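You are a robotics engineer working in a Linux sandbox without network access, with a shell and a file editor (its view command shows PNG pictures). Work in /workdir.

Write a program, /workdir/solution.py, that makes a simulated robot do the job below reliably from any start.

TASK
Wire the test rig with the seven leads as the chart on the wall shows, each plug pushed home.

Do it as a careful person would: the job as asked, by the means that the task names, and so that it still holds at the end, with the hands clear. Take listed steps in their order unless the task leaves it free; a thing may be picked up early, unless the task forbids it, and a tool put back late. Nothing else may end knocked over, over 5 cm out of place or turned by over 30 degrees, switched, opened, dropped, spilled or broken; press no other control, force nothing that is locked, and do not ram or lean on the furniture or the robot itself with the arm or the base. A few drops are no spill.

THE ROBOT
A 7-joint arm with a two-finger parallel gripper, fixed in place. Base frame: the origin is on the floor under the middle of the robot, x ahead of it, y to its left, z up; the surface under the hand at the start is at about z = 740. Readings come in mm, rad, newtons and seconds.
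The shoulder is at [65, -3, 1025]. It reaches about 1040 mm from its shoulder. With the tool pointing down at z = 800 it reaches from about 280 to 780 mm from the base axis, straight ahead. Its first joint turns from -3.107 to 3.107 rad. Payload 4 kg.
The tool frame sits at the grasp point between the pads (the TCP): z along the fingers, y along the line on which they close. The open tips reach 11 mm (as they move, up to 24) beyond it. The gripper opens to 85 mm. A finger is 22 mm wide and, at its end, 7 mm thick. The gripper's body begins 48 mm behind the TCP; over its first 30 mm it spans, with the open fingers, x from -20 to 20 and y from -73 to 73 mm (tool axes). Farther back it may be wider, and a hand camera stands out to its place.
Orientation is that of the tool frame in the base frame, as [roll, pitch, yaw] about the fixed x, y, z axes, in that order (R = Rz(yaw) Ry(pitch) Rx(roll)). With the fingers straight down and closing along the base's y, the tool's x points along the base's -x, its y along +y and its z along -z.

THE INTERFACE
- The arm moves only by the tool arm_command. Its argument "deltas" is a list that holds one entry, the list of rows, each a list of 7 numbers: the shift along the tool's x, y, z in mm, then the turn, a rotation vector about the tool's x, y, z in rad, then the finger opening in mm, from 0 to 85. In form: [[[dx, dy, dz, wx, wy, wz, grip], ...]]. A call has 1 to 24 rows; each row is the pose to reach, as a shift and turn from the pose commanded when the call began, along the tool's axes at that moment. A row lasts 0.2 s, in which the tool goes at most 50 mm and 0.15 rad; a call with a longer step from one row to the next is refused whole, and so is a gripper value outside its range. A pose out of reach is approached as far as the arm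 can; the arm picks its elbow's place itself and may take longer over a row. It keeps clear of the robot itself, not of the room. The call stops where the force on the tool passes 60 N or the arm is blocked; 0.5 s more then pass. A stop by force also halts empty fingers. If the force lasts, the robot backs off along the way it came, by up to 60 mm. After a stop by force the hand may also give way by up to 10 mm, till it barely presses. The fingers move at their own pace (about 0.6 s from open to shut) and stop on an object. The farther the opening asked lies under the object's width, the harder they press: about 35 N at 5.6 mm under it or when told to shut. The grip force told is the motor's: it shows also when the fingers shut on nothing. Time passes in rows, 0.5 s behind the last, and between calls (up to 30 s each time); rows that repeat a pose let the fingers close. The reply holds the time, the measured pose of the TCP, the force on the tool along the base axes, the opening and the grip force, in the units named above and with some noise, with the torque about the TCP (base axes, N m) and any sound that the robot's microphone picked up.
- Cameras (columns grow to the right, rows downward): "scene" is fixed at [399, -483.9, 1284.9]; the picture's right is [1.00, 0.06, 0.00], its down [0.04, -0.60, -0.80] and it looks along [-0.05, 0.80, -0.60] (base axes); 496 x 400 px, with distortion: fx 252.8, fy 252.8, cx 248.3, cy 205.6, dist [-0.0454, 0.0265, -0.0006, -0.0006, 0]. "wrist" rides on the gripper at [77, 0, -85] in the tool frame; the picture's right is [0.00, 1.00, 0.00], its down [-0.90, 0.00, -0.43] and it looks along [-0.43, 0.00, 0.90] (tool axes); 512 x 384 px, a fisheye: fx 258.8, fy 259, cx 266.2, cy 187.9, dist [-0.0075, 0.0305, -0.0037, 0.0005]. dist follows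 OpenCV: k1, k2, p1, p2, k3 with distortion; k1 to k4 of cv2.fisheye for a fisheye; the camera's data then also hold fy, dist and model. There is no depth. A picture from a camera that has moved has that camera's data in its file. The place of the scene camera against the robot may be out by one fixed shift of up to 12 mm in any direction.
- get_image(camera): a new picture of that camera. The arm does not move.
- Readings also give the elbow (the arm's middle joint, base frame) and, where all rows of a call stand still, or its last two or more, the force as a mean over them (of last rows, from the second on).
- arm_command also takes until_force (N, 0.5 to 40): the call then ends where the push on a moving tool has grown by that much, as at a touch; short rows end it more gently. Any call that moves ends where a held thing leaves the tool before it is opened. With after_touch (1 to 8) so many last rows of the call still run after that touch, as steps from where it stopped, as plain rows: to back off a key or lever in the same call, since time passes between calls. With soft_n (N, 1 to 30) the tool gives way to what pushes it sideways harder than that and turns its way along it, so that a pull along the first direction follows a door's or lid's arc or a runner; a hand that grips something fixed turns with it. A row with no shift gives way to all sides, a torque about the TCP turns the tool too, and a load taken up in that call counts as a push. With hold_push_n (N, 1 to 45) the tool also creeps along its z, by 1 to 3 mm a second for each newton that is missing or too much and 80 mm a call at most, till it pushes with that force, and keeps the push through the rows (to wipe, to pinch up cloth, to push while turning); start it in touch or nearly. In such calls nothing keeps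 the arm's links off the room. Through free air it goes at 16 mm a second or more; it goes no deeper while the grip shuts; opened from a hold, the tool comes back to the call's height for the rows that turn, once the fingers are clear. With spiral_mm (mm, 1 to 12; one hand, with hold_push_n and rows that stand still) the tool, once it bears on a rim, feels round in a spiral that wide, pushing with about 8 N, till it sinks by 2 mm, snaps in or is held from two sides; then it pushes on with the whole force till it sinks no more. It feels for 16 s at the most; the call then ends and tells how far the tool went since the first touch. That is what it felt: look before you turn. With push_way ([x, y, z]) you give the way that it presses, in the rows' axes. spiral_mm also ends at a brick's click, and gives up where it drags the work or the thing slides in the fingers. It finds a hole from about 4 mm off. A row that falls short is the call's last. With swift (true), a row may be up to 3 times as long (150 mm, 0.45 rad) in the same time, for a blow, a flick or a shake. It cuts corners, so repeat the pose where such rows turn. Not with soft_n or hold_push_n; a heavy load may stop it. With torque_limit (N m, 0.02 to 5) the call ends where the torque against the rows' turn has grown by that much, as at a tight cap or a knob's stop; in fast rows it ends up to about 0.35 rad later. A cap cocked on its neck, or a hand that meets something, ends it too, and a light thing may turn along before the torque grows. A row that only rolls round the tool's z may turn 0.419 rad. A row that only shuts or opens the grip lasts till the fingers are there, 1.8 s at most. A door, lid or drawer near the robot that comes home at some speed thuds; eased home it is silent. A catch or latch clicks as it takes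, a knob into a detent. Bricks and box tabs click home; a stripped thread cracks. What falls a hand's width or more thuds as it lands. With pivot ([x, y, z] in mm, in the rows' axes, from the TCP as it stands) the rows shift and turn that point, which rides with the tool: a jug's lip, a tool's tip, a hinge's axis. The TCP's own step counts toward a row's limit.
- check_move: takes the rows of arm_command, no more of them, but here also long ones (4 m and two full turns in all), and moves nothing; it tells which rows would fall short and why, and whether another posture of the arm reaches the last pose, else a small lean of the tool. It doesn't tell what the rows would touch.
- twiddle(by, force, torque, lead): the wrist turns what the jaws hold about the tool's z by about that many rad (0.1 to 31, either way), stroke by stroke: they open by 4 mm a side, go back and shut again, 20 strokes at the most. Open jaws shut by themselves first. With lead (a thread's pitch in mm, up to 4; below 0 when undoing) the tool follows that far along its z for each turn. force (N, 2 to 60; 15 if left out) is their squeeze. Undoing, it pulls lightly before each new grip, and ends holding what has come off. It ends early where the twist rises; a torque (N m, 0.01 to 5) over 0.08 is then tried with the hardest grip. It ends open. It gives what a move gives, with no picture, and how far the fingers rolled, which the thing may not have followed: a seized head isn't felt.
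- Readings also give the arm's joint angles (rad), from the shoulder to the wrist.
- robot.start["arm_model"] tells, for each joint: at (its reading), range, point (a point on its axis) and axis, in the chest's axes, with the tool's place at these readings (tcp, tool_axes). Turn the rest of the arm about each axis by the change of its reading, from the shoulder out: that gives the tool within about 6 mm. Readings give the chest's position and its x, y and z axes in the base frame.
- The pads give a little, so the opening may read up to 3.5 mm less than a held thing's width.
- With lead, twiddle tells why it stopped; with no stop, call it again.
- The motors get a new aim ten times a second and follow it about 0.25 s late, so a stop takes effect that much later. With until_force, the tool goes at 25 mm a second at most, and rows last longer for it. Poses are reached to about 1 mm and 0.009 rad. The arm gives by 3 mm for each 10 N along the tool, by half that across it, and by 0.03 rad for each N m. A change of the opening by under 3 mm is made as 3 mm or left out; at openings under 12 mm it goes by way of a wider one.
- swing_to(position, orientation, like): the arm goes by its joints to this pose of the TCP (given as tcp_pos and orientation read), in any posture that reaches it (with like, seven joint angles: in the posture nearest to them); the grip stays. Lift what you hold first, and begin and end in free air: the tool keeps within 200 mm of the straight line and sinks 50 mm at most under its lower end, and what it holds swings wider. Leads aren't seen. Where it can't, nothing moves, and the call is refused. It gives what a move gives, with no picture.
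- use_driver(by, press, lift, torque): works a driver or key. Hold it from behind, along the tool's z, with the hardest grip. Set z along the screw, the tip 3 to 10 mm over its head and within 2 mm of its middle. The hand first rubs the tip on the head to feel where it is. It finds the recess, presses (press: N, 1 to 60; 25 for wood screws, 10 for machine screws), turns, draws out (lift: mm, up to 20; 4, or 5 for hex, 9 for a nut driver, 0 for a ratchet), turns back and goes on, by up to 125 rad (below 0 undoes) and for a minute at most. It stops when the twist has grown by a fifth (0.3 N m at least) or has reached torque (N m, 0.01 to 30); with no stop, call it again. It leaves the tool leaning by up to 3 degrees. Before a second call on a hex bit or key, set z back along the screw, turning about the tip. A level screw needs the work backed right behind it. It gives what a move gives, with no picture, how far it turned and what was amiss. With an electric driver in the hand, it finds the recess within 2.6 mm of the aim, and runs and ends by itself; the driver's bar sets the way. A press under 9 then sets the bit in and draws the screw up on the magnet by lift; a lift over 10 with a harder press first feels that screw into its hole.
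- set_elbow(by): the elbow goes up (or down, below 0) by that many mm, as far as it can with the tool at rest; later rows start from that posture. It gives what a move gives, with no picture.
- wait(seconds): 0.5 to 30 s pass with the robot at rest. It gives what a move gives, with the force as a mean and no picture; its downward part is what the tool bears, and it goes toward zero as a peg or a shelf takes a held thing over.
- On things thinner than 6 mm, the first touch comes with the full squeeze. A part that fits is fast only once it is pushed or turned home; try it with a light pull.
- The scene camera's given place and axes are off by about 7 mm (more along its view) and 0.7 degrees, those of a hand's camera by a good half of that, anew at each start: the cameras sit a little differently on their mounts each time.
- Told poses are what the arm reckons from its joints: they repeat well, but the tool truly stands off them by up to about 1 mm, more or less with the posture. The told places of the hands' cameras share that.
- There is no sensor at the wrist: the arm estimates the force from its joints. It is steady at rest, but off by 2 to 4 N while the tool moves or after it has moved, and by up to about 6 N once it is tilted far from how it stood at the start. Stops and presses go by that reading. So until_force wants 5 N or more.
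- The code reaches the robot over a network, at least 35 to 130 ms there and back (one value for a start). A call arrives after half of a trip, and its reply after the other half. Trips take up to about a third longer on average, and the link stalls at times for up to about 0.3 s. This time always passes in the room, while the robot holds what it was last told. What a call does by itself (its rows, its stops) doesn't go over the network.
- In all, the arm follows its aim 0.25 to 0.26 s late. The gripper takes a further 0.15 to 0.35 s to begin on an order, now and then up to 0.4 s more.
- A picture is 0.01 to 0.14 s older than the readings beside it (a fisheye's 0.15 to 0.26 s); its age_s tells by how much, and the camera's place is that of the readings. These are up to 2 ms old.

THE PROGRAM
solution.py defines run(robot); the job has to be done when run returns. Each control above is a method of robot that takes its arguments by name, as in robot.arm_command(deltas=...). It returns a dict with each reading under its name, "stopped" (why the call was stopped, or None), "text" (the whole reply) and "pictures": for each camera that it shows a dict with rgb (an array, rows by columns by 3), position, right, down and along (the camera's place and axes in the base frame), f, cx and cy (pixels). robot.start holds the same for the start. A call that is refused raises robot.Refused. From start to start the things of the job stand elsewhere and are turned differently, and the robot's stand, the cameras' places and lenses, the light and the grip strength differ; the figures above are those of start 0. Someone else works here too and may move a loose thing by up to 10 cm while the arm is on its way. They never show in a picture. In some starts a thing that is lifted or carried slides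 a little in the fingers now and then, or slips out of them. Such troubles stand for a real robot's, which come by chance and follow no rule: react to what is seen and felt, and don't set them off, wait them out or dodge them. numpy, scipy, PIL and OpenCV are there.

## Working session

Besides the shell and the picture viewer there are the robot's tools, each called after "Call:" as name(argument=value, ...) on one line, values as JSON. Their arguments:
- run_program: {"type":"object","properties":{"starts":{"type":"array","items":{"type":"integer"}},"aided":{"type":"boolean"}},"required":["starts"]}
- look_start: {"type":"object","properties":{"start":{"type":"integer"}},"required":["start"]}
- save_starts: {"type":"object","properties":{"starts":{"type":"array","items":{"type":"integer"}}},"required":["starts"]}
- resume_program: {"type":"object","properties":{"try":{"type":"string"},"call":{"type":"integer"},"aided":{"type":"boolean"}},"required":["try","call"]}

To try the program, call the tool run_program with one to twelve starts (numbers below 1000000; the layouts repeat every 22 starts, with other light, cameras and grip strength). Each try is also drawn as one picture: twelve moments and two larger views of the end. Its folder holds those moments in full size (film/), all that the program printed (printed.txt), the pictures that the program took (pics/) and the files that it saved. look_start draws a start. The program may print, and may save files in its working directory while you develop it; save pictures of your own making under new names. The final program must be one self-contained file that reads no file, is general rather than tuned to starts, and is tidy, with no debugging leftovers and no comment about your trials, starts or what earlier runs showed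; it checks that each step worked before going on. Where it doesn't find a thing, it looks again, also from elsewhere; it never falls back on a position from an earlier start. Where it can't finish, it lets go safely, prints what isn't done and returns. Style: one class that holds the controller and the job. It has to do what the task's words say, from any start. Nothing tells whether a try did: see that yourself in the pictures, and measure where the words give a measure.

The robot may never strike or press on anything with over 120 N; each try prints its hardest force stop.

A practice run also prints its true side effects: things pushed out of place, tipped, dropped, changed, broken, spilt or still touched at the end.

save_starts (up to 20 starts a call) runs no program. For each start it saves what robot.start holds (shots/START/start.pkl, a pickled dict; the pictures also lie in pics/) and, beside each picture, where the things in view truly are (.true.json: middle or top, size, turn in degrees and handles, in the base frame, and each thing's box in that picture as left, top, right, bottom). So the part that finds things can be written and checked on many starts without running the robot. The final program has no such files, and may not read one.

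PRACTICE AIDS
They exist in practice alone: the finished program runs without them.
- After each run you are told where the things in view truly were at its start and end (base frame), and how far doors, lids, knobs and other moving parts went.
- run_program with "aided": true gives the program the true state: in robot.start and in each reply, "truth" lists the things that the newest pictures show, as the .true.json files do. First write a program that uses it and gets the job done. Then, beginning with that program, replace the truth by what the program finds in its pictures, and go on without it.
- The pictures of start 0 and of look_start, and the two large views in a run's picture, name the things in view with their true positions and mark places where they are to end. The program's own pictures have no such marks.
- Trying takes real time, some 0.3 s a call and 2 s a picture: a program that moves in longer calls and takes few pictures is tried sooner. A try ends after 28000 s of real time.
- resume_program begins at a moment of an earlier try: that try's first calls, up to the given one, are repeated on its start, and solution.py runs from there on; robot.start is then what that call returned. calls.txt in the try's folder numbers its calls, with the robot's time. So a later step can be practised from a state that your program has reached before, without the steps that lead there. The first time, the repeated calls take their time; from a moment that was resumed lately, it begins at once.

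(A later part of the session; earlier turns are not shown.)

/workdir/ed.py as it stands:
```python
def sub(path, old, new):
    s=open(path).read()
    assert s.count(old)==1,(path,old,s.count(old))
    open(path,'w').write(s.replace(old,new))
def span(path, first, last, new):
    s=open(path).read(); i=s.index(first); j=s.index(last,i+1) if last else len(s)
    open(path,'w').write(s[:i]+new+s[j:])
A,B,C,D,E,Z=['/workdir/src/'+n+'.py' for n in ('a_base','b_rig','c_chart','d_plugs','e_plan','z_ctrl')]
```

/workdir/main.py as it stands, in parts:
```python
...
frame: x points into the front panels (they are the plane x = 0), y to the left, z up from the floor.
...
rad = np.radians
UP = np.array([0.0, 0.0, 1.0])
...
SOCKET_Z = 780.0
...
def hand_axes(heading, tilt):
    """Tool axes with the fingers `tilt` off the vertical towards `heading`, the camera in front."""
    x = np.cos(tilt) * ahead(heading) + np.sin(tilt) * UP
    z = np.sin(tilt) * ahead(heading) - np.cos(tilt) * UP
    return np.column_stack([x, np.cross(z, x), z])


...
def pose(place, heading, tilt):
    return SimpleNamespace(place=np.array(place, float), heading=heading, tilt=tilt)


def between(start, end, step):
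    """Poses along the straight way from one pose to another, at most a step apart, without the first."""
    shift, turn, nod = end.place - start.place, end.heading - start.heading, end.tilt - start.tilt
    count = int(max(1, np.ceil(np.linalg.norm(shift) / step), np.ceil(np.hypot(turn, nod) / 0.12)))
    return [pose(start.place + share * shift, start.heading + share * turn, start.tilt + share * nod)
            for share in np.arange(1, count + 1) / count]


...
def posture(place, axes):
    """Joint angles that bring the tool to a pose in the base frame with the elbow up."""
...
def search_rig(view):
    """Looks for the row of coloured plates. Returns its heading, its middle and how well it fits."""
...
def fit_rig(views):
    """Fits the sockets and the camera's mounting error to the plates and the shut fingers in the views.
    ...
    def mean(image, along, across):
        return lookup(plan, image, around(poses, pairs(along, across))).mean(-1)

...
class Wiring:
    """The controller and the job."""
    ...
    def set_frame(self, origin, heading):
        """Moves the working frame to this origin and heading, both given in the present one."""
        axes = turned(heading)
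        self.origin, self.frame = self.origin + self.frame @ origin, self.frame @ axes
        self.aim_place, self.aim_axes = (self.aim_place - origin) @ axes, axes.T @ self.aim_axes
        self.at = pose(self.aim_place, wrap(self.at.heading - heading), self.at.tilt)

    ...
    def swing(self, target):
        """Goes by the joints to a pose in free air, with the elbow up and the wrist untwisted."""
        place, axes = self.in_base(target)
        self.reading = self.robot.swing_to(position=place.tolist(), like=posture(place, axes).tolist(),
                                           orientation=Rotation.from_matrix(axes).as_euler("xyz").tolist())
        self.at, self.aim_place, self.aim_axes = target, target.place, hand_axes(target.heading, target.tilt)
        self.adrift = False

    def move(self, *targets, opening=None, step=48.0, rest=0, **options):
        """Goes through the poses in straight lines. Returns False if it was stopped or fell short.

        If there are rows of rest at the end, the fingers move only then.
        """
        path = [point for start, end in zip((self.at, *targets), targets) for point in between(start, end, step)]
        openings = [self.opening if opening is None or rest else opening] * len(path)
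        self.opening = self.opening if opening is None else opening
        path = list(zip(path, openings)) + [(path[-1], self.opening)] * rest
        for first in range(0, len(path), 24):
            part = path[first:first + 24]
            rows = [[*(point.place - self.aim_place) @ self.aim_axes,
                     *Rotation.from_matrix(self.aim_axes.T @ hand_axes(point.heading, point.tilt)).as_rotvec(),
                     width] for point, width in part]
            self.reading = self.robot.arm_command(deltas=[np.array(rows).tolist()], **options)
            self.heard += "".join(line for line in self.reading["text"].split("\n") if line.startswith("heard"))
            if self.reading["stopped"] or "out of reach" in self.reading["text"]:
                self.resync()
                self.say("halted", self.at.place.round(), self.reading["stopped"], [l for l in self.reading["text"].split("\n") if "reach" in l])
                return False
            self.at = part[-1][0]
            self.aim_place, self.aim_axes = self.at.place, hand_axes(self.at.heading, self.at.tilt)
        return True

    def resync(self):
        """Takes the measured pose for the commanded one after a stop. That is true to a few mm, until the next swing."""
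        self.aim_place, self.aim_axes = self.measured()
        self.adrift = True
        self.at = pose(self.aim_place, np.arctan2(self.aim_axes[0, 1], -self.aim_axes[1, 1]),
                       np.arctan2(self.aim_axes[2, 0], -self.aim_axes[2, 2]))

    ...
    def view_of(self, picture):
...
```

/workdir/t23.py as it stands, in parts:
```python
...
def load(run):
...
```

```bash
cd /workdir && cat > solution.py <<'E'
import numpy as np
from scipy.spatial.transform import Rotation
def run(robot):
    s=robot.start
    for by in (200,200):
        s=robot.set_elbow(by=by)
        print([l for l in s['text'].split('\n') if not l.startswith(('chest','width','finger','torque'))], s['stopped'])
    R=Rotation.from_euler('xyz',s['orientation']).as_matrix()
    for name,d in dict(up=[0,0,1],back=[-.7,-.7,0],left=[-.7,.7,0]).items():
        r=robot.check_move(deltas=[[[*(np.array(d)*k@R).tolist(),0,0,0,30] for k in (30,60,120)]])
        print(name,r['text'][:330])
E
cat > t56.py <<'E'
import pickle,glob,numpy as np
M=[]
for run in sorted(glob.glob('runs/020_*')+glob.glob('runs/018_*')):
    log=pickle.load(open(run+'/log.pkl','rb'))
    J=np.array([r['joint angles'] for n,kw,r in log if isinstance(r,dict) and 'joint angles' in r])
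    body=sum('robot\'s body' in r['text'] for n,kw,r in log if isinstance(r,dict) and 'text' in r); reach=sum('out of reach' in r['text'] for n,kw,r in log if isinstance(r,dict) and 'text' in r)
    print(run[5:],'j3',J[:,2].min().round(2),J[:,2].max().round(2),'share>0.6',(abs(J[:,2])>0.6).mean().round(2),'j1max',J[:,0].max().round(2),'reach',reach,'body',body,'swings',sum(n=='swing_to' for n,kw,r in log))
E
python3 t56.py
```

```text
018_start28 j3 -1.34 1.42 share>0.6 0.29 j1max 1.95 reach 0 body 0 swings 4
018_start31 j3 -1.68 1.23 share>0.6 0.27 j1max 1.83 reach 0 body 0 swings 4
018_start32 j3 -0.88 1.08 share>0.6 0.21 j1max 1.95 reach 0 body 0 swings 2
018_start35 j3 -2.16 1.08 share>0.6 0.35 j1max 1.54 reach 0 body 0 swings 16
018_start36 j3 -1.35 2.53 share>0.6 0.33 j1max 1.99 reach 1 body 1 swings 4
018_start37 j3 -2.14 1.35 share>0.6 0.25 j1max 1.98 reach 0 body 0 swings 10
018_start45 j3 -0.89 0.86 share>0.6 0.26 j1max 1.95 reach 0 body 0 swings 3
018_start48 j3 -2.11 2.36 share>0.6 0.36 j1max 1.88 reach 0 body 0 swings 12
020_start110 j3 -1.21 1.41 share>0.6 0.17 j1max 1.95 reach 1 body 1 swings 7
020_start111 j3 -0.86 0.88 share>0.6 0.25 j1max 1.97 reach 0 body 0 swings 3
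020_start112 j3 -1.91 2.26 share>0.6 0.39 j1max 2.83 reach 0 body 0 swings 8
020_start113 j3 -1.0 1.17 share>0.6 0.32 j1max 1.92 reach 0 body 0 swings 3
020_start114 j3 -2.14 2.39 share>0.6 0.4 j1max 1.89 reach 0 body 0 swings 10
020_start115 j3 -0.94 1.03 share>0.6 0.15 j1max 1.96 reach 0 body 0 swings 3
020_start116 j3 -2.15 1.62 share>0.6 0.4 j1max 1.86 reach 0 body 0 swings 17
020_start117 j3 -1.88 2.28 share>0.6 0.43 j1max 2.87 reach 0 body 0 swings 10
020_start118 j3 -1.98 2.45 share>0.6 0.49 j1max 2.26 reach 0 body 0 swings 13
020_start119 j3 -1.66 1.42 share>0.6 0.33 j1max 1.82 reach 0 body 0 swings 7
020_start120 j3 -0.86 1.05 share>0.6 0.18 j1max 1.96 reach 0 body 0 swings 2
020_start121 j3 -1.06 1.97 share>0.6 0.18 j1max 1.96 reach 0 body 0 swings 4
```

Call:
resume_program(try="026_start153", call=149)

```text
start 153: the program ran to its end; ended at 300 s after 5 calls; force stops 0; side effects: none; picture: runs/028_start153/film.png
truly, at the start (base frame, mm): red power lead middle [-37.0, 569.0, 743.0]; red power plug middle [58.0, 636.0, 746.0], turned -67.0 degrees; red power plug middle [77.0, 592.0, 746.0], turned -67.0 degrees; yellow network lead middle [81.0, 511.0, 743.0]; yellow network plug middle [186.0, 563.0, 747.0], turned -75.0 degrees; yellow network plug middle [198.0, 517.0, 747.0], turned -75.0 degrees; red power lead middle [202.0, 415.0, 743.0]; red power plug middle [281.0, 499.0, 746.0], turned -55.0 degrees; red power plug middle [309.0, 460.0, 746.0], turned -55.0 degrees; blue usb lead middle [313.0, 343.0, 743.0]; blue usb plug middle [360.0, 448.0, 746.0], turned -36.0 degrees; blue usb plug middle [399.0, 420.0, 746.0], turned -36.0 degrees; black video lead middle [423.0, 253.0, 744.0]; black video plug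 middle [432.0, 368.0, 746.0], turned -16.0 degrees; black video plug middle [478.0, 354.0, 746.0], turned -16.0 degrees; green audio lead middle [402.0, 136.0, 742.0]
truly, at the end (base frame, mm): red power lead middle [-37.0, 569.0, 743.0]; red power plug middle [58.0, 636.0, 746.0], turned -67.0 degrees; red power plug middle [77.0, 592.0, 746.0], turned -67.0 degrees; yellow network lead middle [230.0, 461.0, 754.0]; yellow network plug middle [205.0, 583.0, 747.0], turned -9.0 degrees; yellow network plug middle [339.0, 540.0, 780.0], turned -45.0 degrees; red power lead middle [251.0, 472.0, 761.0]; red power plug middle [281.0, 595.0, 780.0], turned -45.0 degrees; red power plug middle [371.0, 505.0, 780.0], turned -45.0 degrees; blue usb lead middle [387.0, 340.0, 761.0]; blue usb plug middle [405.0, 471.0, 780.0], turned -45.0 degrees; blue usb plug middle [518.0, 358.0, 780.0], turned -45.0 degrees; black video lead middle [423.0, 253.0, 744.0]; black video plug middle [432.0, 368.0, 746.0], turned -16.0 degrees; black video plug middle [478.0, 354.0, 746.0], turned -16.0 degrees; green audio lead middle [402.0, 136.0, 742.0]
['time: 299.0', 'tcp_pos: [284.8, 487.0, 885.2]', 'orientation: [-3.14, -0.562, 0.784]', 'contact_force: [-2.1, 0.8, 2.6]', 'joint angles: [1.908, 0.618, 0.901, 2.03, 2.124, -0.279, -2.66]', 'elbow: [-13.9, 236.1, 1364.9]', 'out of reach, approached as far as the arm can: row 1'] None
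['time: 299.9', 'tcp_pos: [284.7, 487.0, 885.0]', 'orientation: [-3.14, -0.562, 0.784]', 'contact_force: [-2.1, 0.8, 2.6]', 'joint angles: [1.908, 0.618, 0.901, 2.03, 2.122, -0.279, -2.66]', 'elbow: [-15.1, 236.9, 1364.9]', 'out of reach, approached as far as the arm can: row 1'] None
up would fall short: row 1, 2, 3 (row 1: the arm would meet the robot's body; short by 30.0 mm and 0.0 rad; another posture of the arm reaches the last pose)
back would fall short: row 1, 2, 3 (row 1: the arm would meet the robot's body; short by 30.0 mm and 0.0 rad; another posture of the arm reaches the last pose)
left would fall short: row 1, 2, 3 (row 1: the arm would meet the robot's body; short by 10.0 mm and 0.0 rad; another posture of the arm reaches the last pose)
```

Call:
save_starts(starts=[153,149])

```text
shots/153: start.pkl, pics/000_scene.true.json, pics/000_wrist.true.json
shots/149: start.pkl, pics/000_scene.true.json, pics/000_wrist.true.json
```

```bash
cd /workdir && cp final_v8.py solution.py && python3 - <<'E'
import pickle,glob,numpy as np
s=pickle.load(open(glob.glob('shots/*/start.pkl')[0],'rb'))
print([j['range'] for j in s['arm_model']['joints']] if 'joints' in s['arm_model'] else s['arm_model'])
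from main import *
print(posture(np.array([284.6,487,885.]),Rotation.from_euler('xyz',[3.138,-0.569,0.785]).as_matrix()).round(2))
for run in ('018_start36','020_start110'):
    log=pickle.load(open('runs/'+run+'/log.pkl','rb'))
    for i,(n,kw,r) in enumerate(log):
        if isinstance(r,dict) and "robot's body" in r.get('text',''): print(run,i,r['time'],r['tcp_pos'],r['joint angles'],[m[0] for m in log[i+1:i+4]])
E
```

```text
{'at': [-0.54524, 0.42551, -1.1671, 1.48789, 0.3913, 1.4844, 2.51903], 'range': [[-3.05433, 3.05433], [-2.19911, 2.19911], [-3.05433, 3.05433], [0.03491, 2.53073], [-3.05433, 3.05433], [-2.04204, 2.04204], [-3.05433, 3.05433]], 'point': [[60.0, 0.0, -128.4], [57.2, -4.6, 0.0], [128.2, -55.1, 191.6], [199.2, -95.2, 385.6], [364.6, 30.7, 370.1], [450.3, 92.4, 361.0], [450.2, 92.5, 193.5]], 'axis': [[0.0, 0.0, 1.0], [0.5187, 0.855, 0.0], [-0.353, 0.2141, -0.9108], [-0.5123, 0.7703, 0.3797], [-0.8095, -0.5808, 0.0862], [-0.583, 0.8125, -0.0004], [-0.0004, 0.0002, 1.0]], 'slides': [False, False, False, False, False, False, False], 'tcp': [450.3, 92.5, 51.5], 'tool_axes': [[-1.0, 0.0002, -0.0004], [0.0002, 1.0, -0.0002], [0.0004, -0.0002, -1.0]]}
[ 1.29  0.48  0.    2.01  1.1   0.3  -1.52]
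018_start36 31 58.3 [278.8, 440.2, 1002.5] [1.892, 1.55, 2.534, 2.065, -1.623, 2.014, 0.827] ['swing_to', 'arm_command', 'get_image']
020_start110 575 1074.8 [312.4, 487.5, 944.5] [1.948, 0.667, 1.213, 1.805, 2.292, -0.75, -2.766] ['arm_command', 'get_image', 'arm_command']
```

```bash
cd /workdir && cat > refit.py <<'E'
# rebuilds the controller's state for a run of the final build: refit.py run start
import sys,glob,json,os,pickle,cv2
from main import *
def fake(run,start):
    s=pickle.load(open('shots/%d/start.pkl'%start,'rb')); p=s['pictures']['wrist']; R=Rotation.from_euler('xyz',s['orientation']).as_matrix()
    cam=lambda c:np.column_stack([c['right'],c['down'],c['along']])
    X,t=R.T@cam(p),(np.array(p['position'])-s['tcp_pos'])@R
    out=[]
    for j in sorted(glob.glob(run+'/pics/*_wrist.json'),key=lambda f:int(os.path.basename(f).split('_')[0])):
        c=json.load(open(j)); c['rgb']=cv2.imread(j[:-4]+'png')[...,::-1].copy(); T=Rotation.from_matrix(cam(c)@X.T)
        out.append((dict(tcp_pos=np.array(c['position'])-T.as_matrix()@t,orientation=T.as_euler('xyz'),width=0.0),c))
    return s,out
def refit(run,start):
    s,P=fake(run,start); w=Wiring(SimpleNamespace(start=s)); w.resync()
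    def view(k): w.reading=P[k][0]; return w.view_of(P[k][1])
    heading,middle,score=search_rig(view(1)); w.set_frame(middle-SOCKET_Z*UP,heading)
    rig=fit_rig([view(k) for k in range(2,14)]); w.set_frame(rig.origin,rig.heading); print(rig.seen,rig.misfit,w.origin)
    return dict(origin=w.origin.tolist(),frame=w.frame.tolist(),mount_error=rig.mount_error.tolist(),sockets=rig.sockets.tolist(),
                links=[(0,2),(1,4),(3,5),(6,9),(7,10),(8,12),(11,13)],seated=[],opening=0.0)
if __name__=='__main__':
    st=refit(sys.argv[1],int(sys.argv[2])); st['seated']=eval(sys.argv[3]); st['opening']=float(sys.argv[4])
    pickle.dump({int(sys.argv[5]):(0,0,dict(state=st))},open(sys.argv[1]+'/log.pkl','wb'))
E
python3 refit.py runs/026_start153 153 "[3,4,5,6,9]" 26 149
python3 - <<'E'
from ed import *
sub(Z,'''    def move(self, *targets, opening=None,''','''    def rows(self, path):
        """A path of poses and finger openings in the form that the robot takes."""
        return [[[*((point.place - self.aim_place) @ self.aim_axes).tolist(),
                  *Rotation.from_matrix(self.aim_axes.T @ hand_axes(point.heading, point.tilt)).as_rotvec().tolist(),
                  float(width)] for point, width in path]]

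    def move(self, *targets, opening=None,''')
span(Z,"            rows = [[*(point.place - self.aim_place) @ self.aim_axes,\n","            self.heard +=","            self.reading = self.robot.arm_command(deltas=self.rows(part), **options)\n")
E
cat > a1.txt <<'E'
print(w.at.place.round(), np.degrees([w.at.heading, w.at.tilt]).round())
for dx in (-150, -90):
  for tilt in (w.at.tilt, rad(20), 0):
    out=[]
    for dy in (0, -60, 60, -120, 120, -200, 200):
        top = pose([dx, w.at.place[1]+dy, 985], w.at.heading, tilt)
        r = robot.check_move(deltas=w.rows([(p, 26) for p in between(w.at, top, 30)]))
        out.append('ok' if 'every row' in r['text'] else r['text'][17:27])
    print(dx, round(np.degrees(tilt)), out)
top = pose([-150, w.at.place[1], 1000], 0, rad(20))
w.swing(top)
print(w.reading['text'][:300])
E
python3 build.py resume runs/026_start153 149 act a1.txt
```

```text
[2 3 5 5 4 5 0 5 4 5 5 5 3 3] 0.13612709944558077 [422.70060268 476.27996534   0.        ]
[3, 4, 5, 6, 9]
```

Call:
resume_program(try="026_start153", call=149)

```text
start 153: the program did not end by itself; ended at 307 s after 43 calls; force stops 0; side effects: none; picture: runs/030_start153/film.png
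truly, at the start (base frame, mm): red power lead middle [-37.0, 569.0, 743.0]; red power plug middle [58.0, 636.0, 746.0], turned -67.0 degrees; red power plug middle [77.0, 592.0, 746.0], turned -67.0 degrees; yellow network lead middle [81.0, 511.0, 743.0]; yellow network plug middle [186.0, 563.0, 747.0], turned -75.0 degrees; yellow network plug middle [198.0, 517.0, 747.0], turned -75.0 degrees; red power lead middle [202.0, 415.0, 743.0]; red power plug middle [281.0, 499.0, 746.0], turned -55.0 degrees; red power plug middle [309.0, 460.0, 746.0], turned -55.0 degrees; blue usb lead middle [313.0, 343.0, 743.0]; blue usb plug middle [360.0, 448.0, 746.0], turned -36.0 degrees; blue usb plug middle [399.0, 420.0, 746.0], turned -36.0 degrees; black video lead middle [423.0, 253.0, 744.0]; black video plug middle [432.0, 368.0, 746.0], turned -16.0 degrees; black video plug middle [478.0, 354.0, 746.0], turned -16.0 degrees; green audio lead middle [402.0, 136.0, 742.0]
truly, at the end (base frame, mm): red power lead middle [-37.0, 569.0, 743.0]; red power plug middle [58.0, 636.0, 746.0], turned -67.0 degrees; red power plug middle [77.0, 592.0, 746.0], turned -67.0 degrees; yellow network lead middle [230.0, 461.0, 754.0]; yellow network plug middle [205.0, 583.0, 747.0], turned -9.0 degrees; yellow network plug middle [339.0, 540.0, 780.0], turned -45.0 degrees; red power lead middle [251.0, 472.0, 761.0]; red power plug middle [281.0, 595.0, 780.0], turned -45.0 degrees; red power plug middle [371.0, 505.0, 780.0], turned -45.0 degrees; blue usb lead middle [387.0, 340.0, 761.0]; blue usb plug middle [405.0, 471.0, 780.0], turned -45.0 degrees; blue usb plug middle [518.0, 358.0, 780.0], turned -45.0 degrees; black video lead middle [423.0, 253.0, 744.0];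 black video plug middle [432.0, 368.0, 746.0], turned -16.0 degrees; black video plug middle [478.0, 354.0, 746.0], turned -16.0 degrees; green audio lead middle [402.0, 136.0, 742.0]
Traceback (most recent call last):
  File "solution.py", line 1414, in run
    print(''.join([l[:100].rstrip() + chr(10) for l in open('say.txt') if not l[0].isdigit()][-4:]))
    ~~~~~^^^^^^^^^^^^^^^^^^^^^^^^^^^^^^^^^^^^^^^^^^^^^^^^^^^^^^^^^^^^^^^^^^^^^^^^^^^^^^^^^^^^^^^^^^^
AttributeError: 'list' object has no attribute 'write'
Exception ignored on flushing sys.stdout:
AttributeError: 'list' object has no attribute 'flush'
```

```bash
cd /workdir && cat runs/029_start153/say.txt
```

```text
cat: runs/029_start153/say.txt: No such file or directory
```

```bash
cd /workdir && cp final_v8.py solution.py; cat runs/030_start153/say.txt
```

```text
[-90. 105. 885.] [-0. 33.]
-150 33 [' row 1, 2,', ' row 1, 2,', ' row 1, 2,', ' row 1, 2,', ' row 1, 2,', ' row 1, 2,', ' row 1, 2,']
-150 20 [' row 1, 2,', ' row 1, 2,', ' row 1, 2,', ' row 1, 2,', ' row 1, 2,', ' row 1, 2,', ' row 1, 2,']
-150 0 [' row 1, 2,', ' row 1, 2,', ' row 1, 2,', 'ok', ' row 1, 2,', 'ok', ' row 1, 2,']
-90 33 [' row 1, 2,', ' row 1, 2,', ' row 1, 2,', ' row 1, 2,', ' row 1, 2,', ' row 2, 3 ', ' row 1, 2,']
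-90 20 [' row 1, 2,', ' row 1, 2,', ' row 1, 2,', ' row 2, 3 ', ' row 1, 2,', 'ok', ' row 1, 2,']
-90 0 ['ok', 'ok', ' row 1, 2,', 'ok', ' row 1, 2,', 'ok', ' row 1, 2,']
time: 306.8
tcp_pos: [241.9, 444.8, 1000.2]
orientation: [3.138, -0.347, 0.789]
contact_force: [0.0, -0.2, 1.3]
torque: [0.06, 0.24, 0.03]
width: 25.6
finger_force: 0.1
joint angles: [1.244, 0.253, -0.052, 1.782, 0.25, 0.815, -0.651]
elbow: [98.9, 97.8, 1432.0]
chest position: [-0.1, 0.0, 1024.9]
ch
```

```bash
cd /workdir && wc -l src/*.py && cat src/z_ctrl.py
```

```text
  238 src/a_base.py
  109 src/b_rig.py
   50 src/c_chart.py
  223 src/d_plugs.py
  160 src/e_plan.py
  579 src/z_ctrl.py
 1359 total
class Wiring:
    """The controller and the job."""

    def __init__(self, robot):
        self.robot = robot
        self.reading = robot.start
        self.origin, self.frame = np.zeros(3), np.eye(3)
        self.mount_error = np.zeros(6)
        self.opening = 85.0
        self.heard = ""
        self.at = None
        self.aim_place, self.aim_axes = self.measured()
        self.adrift = False
        self.sockets, self.links = None, []
        self.seated = set()
        self.loose = []
        self.phantoms = []
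        self.pinched = []
        self.expected = {}
        self.held = None
        self.tries = np.zeros(len(SOCKET_Y))
        self.balks = np.zeros(len(SOCKET_Y), int)

    # ------------------------------------------------------------ moving and looking

    def measured(self):
        """Place and axes of the tool in the working frame."""
        axes = Rotation.from_euler("xyz", self.reading["orientation"]).as_matrix()
        return (np.array(self.reading["tcp_pos"]) - self.origin) @ self.frame, self.frame.T @ axes

    def force(self):
        return np.array(self.reading.get("mean force", self.reading["contact_force"])) @ self.frame

    def set_frame(self, origin, heading):
        """Moves the working frame to this origin and heading, both given in the present one."""
        axes = turned(heading)
        self.origin, self.frame = self.origin + self.frame @ origin, self.frame @ axes
        self.aim_place, self.aim_axes = (self.aim_place - origin) @ axes, axes.T @ self.aim_axes
        self.at = pose(self.aim_place, wrap(self.at.heading - heading), self.at.tilt)

    def in_base(self, target):
        return self.origin + self.frame @ target.place, self.frame @ hand_axes(target.heading, target.tilt)

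    def possible(self, targets, opening):
        """Whether the arm reaches all these poses, with room for the hand."""
        for target in targets:
            place, axes = self.in_base(target)
            reach = np.linalg.norm(place - WRIST_BEHIND * axes[:, 2] - SHOULDER)
            if not 255 < reach < 715 or abs(target.heading) > rad(105) or clearance(target, opening, self.seated) < 2.5:
                return False
        return True

    def swing(self, target):
        """Goes by the joints to a pose in free air, with the elbow up and the wrist untwisted."""
        place, axes = self.in_base(target)
        self.reading = self.robot.swing_to(position=place.tolist(), like=posture(place, axes).tolist(),
                                           orientation=Rotation.from_matrix(axes).as_euler("xyz").tolist())
        self.at, self.aim_place, self.aim_axes = target, target.place, hand_axes(target.heading, target.tilt)
        self.adrift = False

    def rows(self, path):
        """A path of poses and finger openings in the form that the robot takes."""
        return [[[*((point.place - self.aim_place) @ self.aim_axes).tolist(),
                  *Rotation.from_matrix(self.aim_axes.T @ hand_axes(point.heading, point.tilt)).as_rotvec().tolist(),
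                  float(width)] for point, width in path]]

    def move(self, *targets, opening=None, step=48.0, rest=0, **options):
        """Goes through the poses in straight lines. Returns False if it was stopped or fell short.

        If there are rows of rest at the end, the fingers move only then.
        """
        path = [point for start, end in zip((self.at, *targets), targets) for point in between(start, end, step)]
        openings = [self.opening if opening is None or rest else opening] * len(path)
        self.opening = self.opening if opening is None else opening
        path = list(zip(path, openings)) + [(path[-1], self.opening)] * rest
        for first in range(0, len(path), 24):
            part = path[first:first + 24]
            self.reading = self.robot.arm_command(deltas=self.rows(part), **options)
            self.heard += "".join(line for line in self.reading["text"].split("\n") if line.startswith("heard"))
            if self.reading["stopped"] or "out of reach" in self.reading["text"]:
                self.resync()
                self.say("halted", self.at.place.round(), self.reading["stopped"], [l for l in self.reading["text"].split("\n") if "reach" in l])
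                return False
            self.at = part[-1][0]
            self.aim_place, self.aim_axes = self.at.place, hand_axes(self.at.heading, self.at.tilt)
        return True

    def resync(self):
        """Takes the measured pose for the commanded one after a stop. That is true to a few mm, until the next swing."""
        self.aim_place, self.aim_axes = self.measured()
        self.adrift = True
        self.at = pose(self.aim_place, np.arctan2(self.aim_axes[0, 1], -self.aim_axes[1, 1]),
                       np.arctan2(self.aim_axes[2, 0], -self.aim_axes[2, 2]))

    def route(self, target, opening=0):
        """Poses that lead to a pose through free air, by a way that keeps the hand off the devices."""
        back = [[shifted(end, [min(0, x - end.place[0]), 0, 0]) for end in (self.at, target)] for x in (-110, -170)]
        over = [shifted(end, max(0, 960 - end.place[2]) * UP) for end in (self.at, target)]
        for stops in ([], *back, over):
            points = [point for start, end in zip((self.at, *stops), (*stops, target)) for point in between(start, end, 20)]
            gaps = [clearance(point, max(self.opening, opening)) for point in (self.at, *points)]
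            if min(gaps) >= min(12, gaps[0] - 0.5, gaps[-1] - 0.5):
                break
        return [*stops, target]

    def travel(self, target, opening=None, **options):
        if not self.move(*self.route(target, opening or 0), opening=opening, **options):
            raise RuntimeError(self.reading["stopped"] or "a pose was out of reach")

    def view_of(self, picture):
        left, _, right = np.linalg.svd(np.column_stack([picture["right"], picture["down"], picture["along"]]))
        tcp, tool = self.measured()
        view = SimpleNamespace(
            rgb=picture["rgb"], focal=np.array([picture["f"], picture["fy"]]), dist=list(picture["dist"]),
            centre=np.array([picture["cx"], picture["cy"]]), tcp=tcp, tool=tool, opening=self.reading["width"],
            told_place=(np.array(picture["position"]) - self.origin) @ self.frame, told_axes=self.frame.T @ left @ right)
        mount(view, self.mount_error)
        view.clear = unhidden(view, self.seated)
        return view

    def look(self, target=None, opening=None):
        """Goes to the pose, if any, comes to rest and takes a picture with the hand's camera."""
        if target:
            self.travel(target, opening, rest=2)
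        return self.view_of(self.robot.get_image(camera="wrist")["pictures"]["wrist"])

    def overlook(self, y, x=-160.0):
        """Takes a picture from high above the table. There a swing untwists the arm and sets its aim right, if need be."""
        targets = [camera_pose([x + shift, y, 1085], 0, rad(20)) for shift in (0, -40, 40, -80)]
        target = next((target for target in targets if self.possible([target], 0)), targets[0])
        arrived = self.move(*self.route(target), opening=0, rest=2)
        if not arrived and (self.at.place[2] < 940 or "force" in str(self.reading["stopped"])):
            raise RuntimeError("the way up was barred")
        twist = self.reading["joint angles"] - posture(*self.in_base(target))
        if self.adrift or max(abs(twist[[0, 2]]).max() / 2, abs(twist[4:]).max()) > 0.6:
            for shift in ([0, 0, 0], [60, 0, 80], [0, 120, 40], [0, -120, 40]):
                with suppress(self.robot.Refused):
                    self.swing(shifted(target, shift))
                    self.move(target, rest=1)
                    break
        return self.look()

    def say(self, *words):
        print(f"{self.reading['time']:.0f}", *words)

    # ------------------------------------------------------------ getting to know the rig

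    def find_rig(self):
        """Finds the rig, measures its sockets and calibrates the hand's camera on them."""
        middle = search_rig(self.view_of(self.reading["pictures"]["wrist"]))[1]
        towards = np.arctan2(middle[1], middle[0])
        for azimuth in (towards, towards + 0.4, towards - 0.4, 0.0, 0.8, -0.8, 1.6, -1.6):
            self.origin, self.frame = np.zeros(3), np.eye(3)
            self.swing(camera_pose(430 * ahead(azimuth) + 1110 * UP, azimuth, rad(25)))
            heading, middle, score = search_rig(self.look())
            if score < 3:
                continue
            self.set_frame(middle - SOCKET_Z * UP, heading)
            views = []
            for y in (290, 100, -100, -290):
                views.append(self.overlook(y))
                views += [self.look(camera_pose([0, y, 965] - 125 * ahead(yaw), yaw, rad(30))) for yaw in rad([28, -28])]
            rig = fit_rig(views)
            self.say("rig", rig.mount_error[:3].round(1), rig.seen, round(rig.misfit, 2))
            if (rig.seen > 1).sum() >= 11 and rig.misfit < 0.8:
                self.set_frame(rig.origin, rig.heading)
                self.mount_error, self.sockets = rig.mount_error, rig.sockets
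                return
            self.overlook(0)
        raise RuntimeError("the rig was not found")

    def find_links(self):
        """Reads from the chart which sockets belong together."""
        self.overlook(0)
        for x, y, z in ((-30, 0, 1150), (-10, 60, 1180), (-10, -60, 1180), (10, 0, 1150)):
            self.links = read_chart(self.look(camera_pose([x, y, z], 0, rad(68))))
            if self.links:
                return
        raise RuntimeError("the chart could not be read")

    # ------------------------------------------------------------ choosing what to do next

    def partner(self, socket):
        return next(sum(link) - socket for link in self.links if socket in link)

    def open_sockets(self, colour):
        return [k for k, own in enumerate(SOCKET_COLOURS) if own == colour and k not in self.seated]

    def survey(self, colours):
        """Finds the loose plugs of these colours: where they were last seen, else from more places.

        Returns the views, and whether they show more loose plugs than there should be.
        """
        stations = [(y, -160) for y in np.copysign(1, self.at.place[1]) * np.array([270, 0, -270])]
        known = [plug.spot[1] for plug in self.loose if plug.colour in colours]
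        first = [(y, x) for y, x in stations if not known or min(abs(y - np.array(known))) <= 140]
        others = [station for station in stations if station not in first] + [(-370, -120), (-135, -220), (135, -220), (370, -120)]
        wanted = {colour: len(self.open_sockets(colour)) for colour in colours}
        views, found = [], []
        for y, x in first + others:
            views.append(self.overlook(y, x))
            found = distinct(found + [plug for plug in find_plugs(views[-1], colours)
                                      if plug.score > 0.8 and not any(same_plug(plug, phantom) for phantom in self.phantoms)])
            plugs = [plug for colour in colours for plug in [p for p in found if p.colour == colour][:wanted[colour]]]
            if len(views) >= len(first) and sum(plug.score > SURE for plug in plugs) == sum(wanted.values()):
                break
        self.loose = plugs + [plug for plug in self.loose if plug.colour not in colours]
        self.say("survey", len(views), " ".join("%s(%d,%d,%d,%.1f)" % (p.colour[:3], *p.spot, np.degrees(p.heading), p.score) for p in plugs))
        return views, sum(plug.score > 1.15 for plug in found) > sum(plug.score > 1.15 for plug in plugs)

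    def ends(self, colour):
        """The loose plugs of a colour, the sockets that wait for a begun lead, and where all those leads' ends are."""
        plugs = [plug for plug in self.loose if plug.colour == colour]
        begun = [k for k in self.open_sockets(colour) if self.partner(k) in self.seated]
        return plugs, begun, [where(plug) for plug in plugs] + [np.array([-BODY / 2, SOCKET_Y[self.partner(k)], 0]) for k in begun]

    def leads(self, views, colour):
        """The unfinished leads of a colour, each as a list of its loose ends: a plug and the socket for it.

        Which ends belong together is told by their cables, and by where the plugs lay before.
        """
        plugs, begun, ends = self.ends(colour)
        free = self.open_sockets(colour)
        if len(plugs) < len(free):
            return []
        costs = join_costs(cable_evidence(views, colour, bool(begun)), ends) if len(ends) > 2 else np.zeros((2, 2))
        options = []
        for joined in pairings(list(range(len(ends)))):
            if any(i >= len(plugs) for i, _ in joined):
                continue
            leads = [[(plugs[i], begun[j - len(plugs)])] for i, j in joined if j >= len(plugs)]
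            whole = sorted(([plugs[i], plugs[j]] for i, j in joined if j < len(plugs)), key=lambda lead: -lead[0].spot[1] - lead[1].spot[1])
            for (first, second), link in zip(whole, [link for link in self.links if set(link) <= set(free)]):
                left = ahead(first.heading + np.pi / 2) + ahead(second.heading + np.pi / 2)
                leads.append(list(zip((first, second) if (first.spot - second.spot) @ left[:2] > 0 else (second, first), link)))
            strayed = sum(min(np.linalg.norm(plug.spot - self.expected.get(socket, plug.spot)), 100)
                          for lead in leads for plug, socket in lead)
            options.append((sum(costs[pair] for pair in joined) + 0.15 * strayed, leads))
        self.say("pairs", colour, sorted(round(min(999, cost)) for cost, _ in options))
        leads = min(options, key=lambda option: option[0])[1]
        self.expected.update((socket, plug.spot) for lead in leads for plug, socket in lead)
        return leads

    def hidden_plug(self, views, colour):
        """Where a plug that no view shows should be, going by the cable that leads to no other end; or None."""
        ends = self.ends(colour)[2]
        if not ends:
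            return None
        plan = cable_evidence(views, colour, True)
        route = trace(plan, ends[join_costs(plan, ends).min(1).argmax()], [], 0.8 * CABLE)[-1][1]
        heading = np.arctan2(*(route[-1] - route[-3])[::-1])
        return SimpleNamespace(colour=colour, spot=route[-1] + 24 * ahead(heading)[:2], heading=heading, score=0.0)

    def next_end(self):
        """The plug and socket to do next. A begun lead is finished first, unless it keeps giving trouble."""
        free = [k for k in range(len(SOCKET_Y)) if k not in self.seated]
        begun = [k for k in free if self.partner(k) in self.seated and self.tries[k] < 6]
        colours = [colour for colour in COLOURS if any(SOCKET_COLOURS[k] == colour for k in begun or free)]
< truncated lines 267-325 >
...elf.reading["stopped"]:
                return
            self.look()  # DEV
            way = start.place - self.at.place
            slack = shifted(self.at, way * min(1, 40 / (np.linalg.norm(way) + 1e-9)))
            forward = np.clip(-90 - slack.place[0], 0, 45) * ahead(0)
            place = np.maximum(slack.place + forward + 15 * side * ahead(slack.heading + np.pi / 2), [-np.inf, -np.inf, 785])
            options = [pose(place, slack.heading, tilt) for tilt in (rad(-5), slack.tilt)]
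            loose = next((option for option in options if self.possible([option], self.opening)), None)
            self.move(loose or slack, until_force=limit + 5)
            target = shifted(target, forward) if loose else target
            self.say("shed", self.at.place.round(), round(np.degrees(self.at.tilt)), self.force().round())

    def let_go(self, opening):
        """Opens the fingers and takes them beyond the reach of the leads. Returns a view from on the way."""
        self.move(self.at, opening=opening, rest=3)
        self.held = None
        self.slip_away(drawn_back(self.at, 75))
        view = self.look()
        x, y, z = self.at.place
        self.slip_away(pose([np.clip(x - 70, -200, -140), y, max(z, FREE_Z)], self.at.heading, min(self.at.tilt, rad(20))))
        return view

    def pick(self, plug, grip):
        """Grips the plug and lifts it out from under any cables. Returns False, with the hand empty and clear, if that fails."""
        width, height, _ = PLUGS[plug.colour]
        target = grip_pose(plug, grip.tilt, grip.back, grip.aside)
        if self.reach_down(target, grip.opening, detour(plug, grip)) and abs(self.pinch() - width) < 0.9:
            place, axes = self.measured()
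            front = np.append(around(where(plug), [(BODY / 2, 0)])[0], TABLE_Z + height / 2)
            self.held = SimpleNamespace(plug=plug, tilt=grip.tilt, front=(front - place) @ axes * [1, 0, 1])
            self.say("gripped", self.reading["width"], self.reading["finger_force"], self.held.front.round(1))
            if grip.entry: self.look()  # DEV
            back = turned(plug.heading)[:, :2] @ np.subtract(grip.entry or (0, 0), (DRAW, 0))
            self.move(shifted(self.at, back + 6 * UP), shifted(self.at, back + 60 * UP), until_force=15)
            return True
        self.say("missed", self.reading["width"])
        self.look()  # DEV
        self.let_go(min(grip.opening, self.reading["width"] + 14))
        return False

    def put_back(self):
        """Lays the held plug down where it came from."""
        plug = self.held.plug
        width, height, _ = PLUGS[plug.colour]
        front = np.append(around(where(plug), [(BODY / 2 - DRAW, 0)])[0], TABLE_Z + height / 2 + 0.5)
        target = self.holding(front, plug.heading)
        if self.at.place[0] > -75:
            self.move(shifted(self.at, [-25, 0, 20]), until_force=20)
        self.move(*self.route(shifted(target, 60 * UP)), until_force=20)
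        self.move(shifted(self.at, (target.place[2] - self.at.place[2]) * UP), until_force=6)
        self.let_go(width + 10)

    def tug(self, plug):
        """Pinches the plug's cable and draws the plug out to a free place."""
        behind = plug.spot - 60 * ahead(plug.heading)[:2]
        plug.view = self.overlook(np.clip(behind[1], -370, 370), np.clip(behind[0], -220, -90))
        seen = self.find_again(plug, plug.view) if plug.score else plug
        self.phantoms = [] if seen else [*self.phantoms, plug]
        if not seen: self.say("not there")  # DEV
        if not seen and plug.score < SURE:
            return
        plug = seen or plug
        plan = surroundings(plug, self.seated)
        for (*spot, along), tilt in pairs(pinches(plan, self.pinched), rad([5, 20, 35])):
            heading = along if abs(along) < rad(100) else wrap(along + np.pi)
            target = fingertip_pose(spot + FINGER_HALF * ahead(heading)[:2], heading, tilt, 1.3)
            back = -35 * ahead(along)
            goal = free_place(plug, plan, np.array(spot), back[:2])
            turn = np.clip(np.clip(plug.heading, -0.8, 0.8) - plug.heading, -rad(90) - heading, rad(90) - heading)
            lever = np.append(plug.spot, 0) - target.place * [1, 1, 0]
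            final = pose(np.append(goal, target.place[2] + 3) - turned(turn) @ lever, heading + turn, tilt)
            if self.possible([drawn_back(end, distance) for end in (target, final) for distance in (0, 25, 75)], 18):
                break
        else:
            raise RuntimeError(f"there is no way to get at a {plug.colour} plug")
        self.say("tug", plug.spot.round(), "pinch", np.round([*spot, np.degrees(along), np.degrees(tilt)]), "goal", goal.round())
        self.pinched.append(spot)
        self.travel(drawn_back(target, 75), 16, rest=1)
        self.look()  # DEV
        if self.reach_down(target, 16) and 0.3 < self.pinch() < 9:
            self.say("pinched", self.reading["width"])
            if not self.move(shifted(target, back + 4 * UP), shifted(target, back + 20 * UP), shifted(final, 17 * UP), until_force=10):
                slack = (target.place - self.at.place) * [1, 1, 0]
                self.move(shifted(self.at, slack * min(1, 25 / (np.linalg.norm(slack) + 1e-9))), step=20)
            self.move(shifted(self.at, (final.place[2] - self.at.place[2]) * UP), until_force=8)
        self.let_go(18)

    def push(self, socket, pitch, offset):
        """Pushes the held plug at the socket, harder step by step. Returns whether it snapped home.

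        The wrist sags and nods under the load, so the aim allows for both and gives way to what is felt from the side.
        A tip that stays outside isn't pushed hard: the plug would turn in the fingers and kink its cable.
        """
        tip = PLUGS[self.held.plug.colour][2]
        mouth = self.sockets[socket] + [-tip, *offset]
        self.move(self.holding(mouth - [6, 0, 0], 0, pitch), step=10, rest=2)
        mouth = mouth + (mouth - self.held_front()) * [0, 1, 1]
        idle, self.heard = self.force(), ""
        depth, give = 0.0, np.zeros(3)
        for travel in np.arange(6.5, tip + 34, 4):
            snapped = "snap" in self.heard
            strain = max(0, travel - max(depth, tip - 4.5))
            going = self.move(self.holding(mouth + give + [travel, 0, SAG * strain], 0, pitch + NOD * strain), step=4, rest=2)
            depth, load = self.held_front()[0] - mouth[0], idle - self.force()
            give -= load * [0, 0.2, 0.15]
            self.say("  push", (round(np.degrees(pitch)), *offset), travel, round(depth, 1), load.round(), self.reading["width"], self.heard)
            on_course = min(tip - 5.8, 0.4 * (load[0] - 14.5)) + 10 * abs(pitch) < depth < tip + 2
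            if snapped or not going or not on_course or load[0] > (21 if "snap" in self.heard else 46):
                break
        if "snap" in self.heard:
            self.move(self.holding(mouth + [depth, 0, 0], 0, pitch), step=8)
            return True
        self.move(self.holding(mouth - [12, 0, 0], 0, pitch), step=10)
        if depth > tip + 2:
            raise RuntimeError("a plug gave way in the fingers")
        return False

    def plug_in(self, socket):
        """Carries the held plug to its socket and pushes it home; lays it back if it won't go in."""
        width, _, tip = PLUGS[self.held.plug.colour]
        before = self.holding(self.sockets[socket] + [-tip - 25, 0, 20], 0)
        arrived = self.move(*self.route(before), until_force=min(15 + 5 * self.tries[socket], 35))
        self.look()  # DEV
        for degrees, *offset in OFFERS[:4 + 2 * self.balks[socket]] if arrived else ():
            if self.reading["width"] < width - 2:
                raise RuntimeError("a plug slipped out of the fingers")
            home = self.holding(self.sockets[socket] + [0, *offset], 0, rad(degrees))
            if degrees and not self.possible([home, drawn_back(home, 75)], width + 10):
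                continue
            if self.push(socket, rad(degrees), offset):
                self.seated.add(socket)
                self.loose = [other for other in self.loose if not same_plug(other, self.held.plug)]
                self.phantoms, self.pinched = [], []
                out = standoff(self.let_go(width + 10), socket)
                self.say("out", socket, round(out, 1))
                if abs(out) > 3.5:
                    self.press(socket, out)
                return
        self.balks[socket] += 1
        self.put_back()

    def homes(self, socket):
        """The poses, from upright to flat, in which the hand has room to hold a plug that is home in this socket."""
        plug = SimpleNamespace(spot=self.sockets[socket, :2] - [BODY / 2, 0], heading=0.0)
        homes = [shifted(grip_pose(plug, tilt), (SOCKET_Z - TABLE_Z - 6) * UP) for tilt in rad([15, 25, 35, 45])]
        opening = PLUGS[SOCKET_COLOURS[socket]][0] + 10
        return [home for home in homes if self.possible([shifted(home, [2, 0, 0]), drawn_back(home, 75)], opening)]

    def grip_for(self, plug, socket):
        """The best grip for which the hand has room, or None. A flat hand pushes best, an upright one needs least room."""
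        plan = surroundings(plug, self.seated)
        liked = rad(45 if self.balks[socket] % 2 else 35)
        options = [grip for home in self.homes(socket) for grip in grips(plug, home.tilt, plan)]
        for grip in sorted(options, key=lambda grip: grip.cost + abs(grip.tilt - liked) + 0.4 * np.isclose(grip.tilt, rad(25))):
            target = grip_pose(plug, grip.tilt, grip.back, grip.aside)
            lifted, first = shifted(target, 30 * UP - DRAW * ahead(plug.heading)), detour(plug, grip)[:1]
            way = [drawn_back(end, distance) for end in first or [target] for distance in (0, 15, 30, 55)]
            if self.possible([target, lifted], grip.opening) and self.possible(way, 0 if first else grip.opening):
                return grip
        return None

    def serve(self, plug, socket):
        """Brings a plug to its socket, or else draws it to where it is easier to take."""
        opening = PLUGS[plug.colour][0] + 14
        stations = [drawn_back(grip_pose(plug, tilt), 70) for tilt in rad([20, 35, 45])]
        station = next((station for station in stations if self.possible([station], opening)), None)
        self.say("== socket", socket, plug.colour, "tilt", station and round(np.degrees(station.tilt)))
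        within_reach = station and (self.tries[socket] > 2 or not overhung(plug, self.seated))
        seen = within_reach and self.find_again(plug, self.look(station, opening))
        grip = seen and self.grip_for(seen, socket)
        if seen: self.say("plug", seen.spot.round(1), round(np.degrees(seen.heading)), grip and [round(float(v), 2) for k, v in vars(grip).items() if k != 'entry'])  # DEV
        if grip and grip.entry: self.say('entry', grip.entry)  # DEV
        if grip and grip.blocked < 1.2 + 0.6 * self.tries[socket] and self.pick(seen, grip):
            self.plug_in(socket)
        else:
            self.tug(seen or plug)

    # ------------------------------------------------------------ checking the work

    def press(self, socket, out):
        """Feels for a plug that stands `out` from its socket and presses it home. Strikes it off if it isn't there."""
        width, _, tip = PLUGS[SOCKET_COLOURS[socket]]
        target = shifted(self.homes(socket)[0], [-np.clip(out, 0, tip) if np.isfinite(out) else 0, 0, 0])
        self.say("press", socket, round(out, 1))
        self.travel(drawn_back(target, 75), width + 14, rest=1)
        if self.reach_down(target, width + 14) and abs(self.pinch() - width) < 1.5:
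            self.move(shifted(self.at, (tip + 25) * np.array([1, 0, SAG])), until_force=22)
        else:
            self.seated.discard(socket)
        self.let_go(width + 10)

    def inspect(self, tolerance=2.0):
        """Looks at the seated plugs from above, and presses and returns those that stand out more than the others."""
        outs = {}
        stations = np.copysign(1, self.at.place[1]) * steps(320, -320, -128) - 15
        for y in stations:
            sockets = [socket for socket in self.seated if stations[abs(stations - SOCKET_Y[socket]).argmin()] == y]
            if sockets:
                view = self.look(camera_pose([-35, y, 990], 0, rad(20)))
                outs.update((socket, standoff(view, socket)) for socket in sockets)
        usual = np.clip(np.median([0, *outs.values()]), -0.8, 0.8)
        self.say("outs", round(usual, 1), " ".join("%d:%.1f" % (k, outs[k] - usual) for k in sorted(outs)))
        proud = [socket for socket, out in outs.items() if not -3.5 < out - usual < tolerance]
        for socket in proud:
            self.press(socket, outs[socket] - usual)
        return set(proud)

    def settle(self):
        """Presses home the plugs that cables have worked loose. Returns whether all are still in their sockets."""
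        for tolerance in (0.8, 1.1, 1.5, 2.0):
            if not self.inspect(tolerance):
                break
        return len(self.seated) == len(SOCKET_Y)

    # ------------------------------------------------------------ the job

    def recover(self):
        """Lays down what the hand holds, if anything, and draws it up and away."""
        if self.held and self.reading["width"] > 8:
            self.put_back()
        elif self.at.place[2] < 930:
            self.let_go(np.clip(self.reading["width"] + 10, 20, 85))
        self.held = None
        self.move(shifted(self.at, [min(0, -150 - self.at.place[0]), 0, max(0, 980 - self.at.place[2])]), step=30)

    def wire(self):
        """Seats plug after plug, until all are found home or the patience is used up."""
        shaken = False
        for _ in range(70):
            try:
                if shaken:
                    shaken = False
                    self.inspect()
                elif len(self.seated) < len(SOCKET_Y):
                    plug, socket = self.next_end()
                    try:
                        self.serve(plug, socket)
                    finally:
                        self.tries[socket] += 1
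                elif self.settle():
                    break
            except (RuntimeError, self.robot.Refused) as error:
                print(f"Setback: {error}")
                shaken = True
                self.recover()
        self.recover()

    def work(self):
        try:
            self.find_rig()
            self.find_links()
            self.wire()
            for y in np.copysign(1, self.at.place[1]) * np.array([270, 0, -270]):  # DEV
                self.overlook(y)  # DEV
        except (RuntimeError, self.robot.Refused) as error:
            print(f"Stopped: {error}")
        undone = [name for socket, name in enumerate(SOCKET_NAMES) if socket not in self.seated]
        print(f"Not plugged in: {', '.join(undone)}" if undone else "All seven leads are plugged in.")


def run(robot):
    Wiring(robot).work()
```

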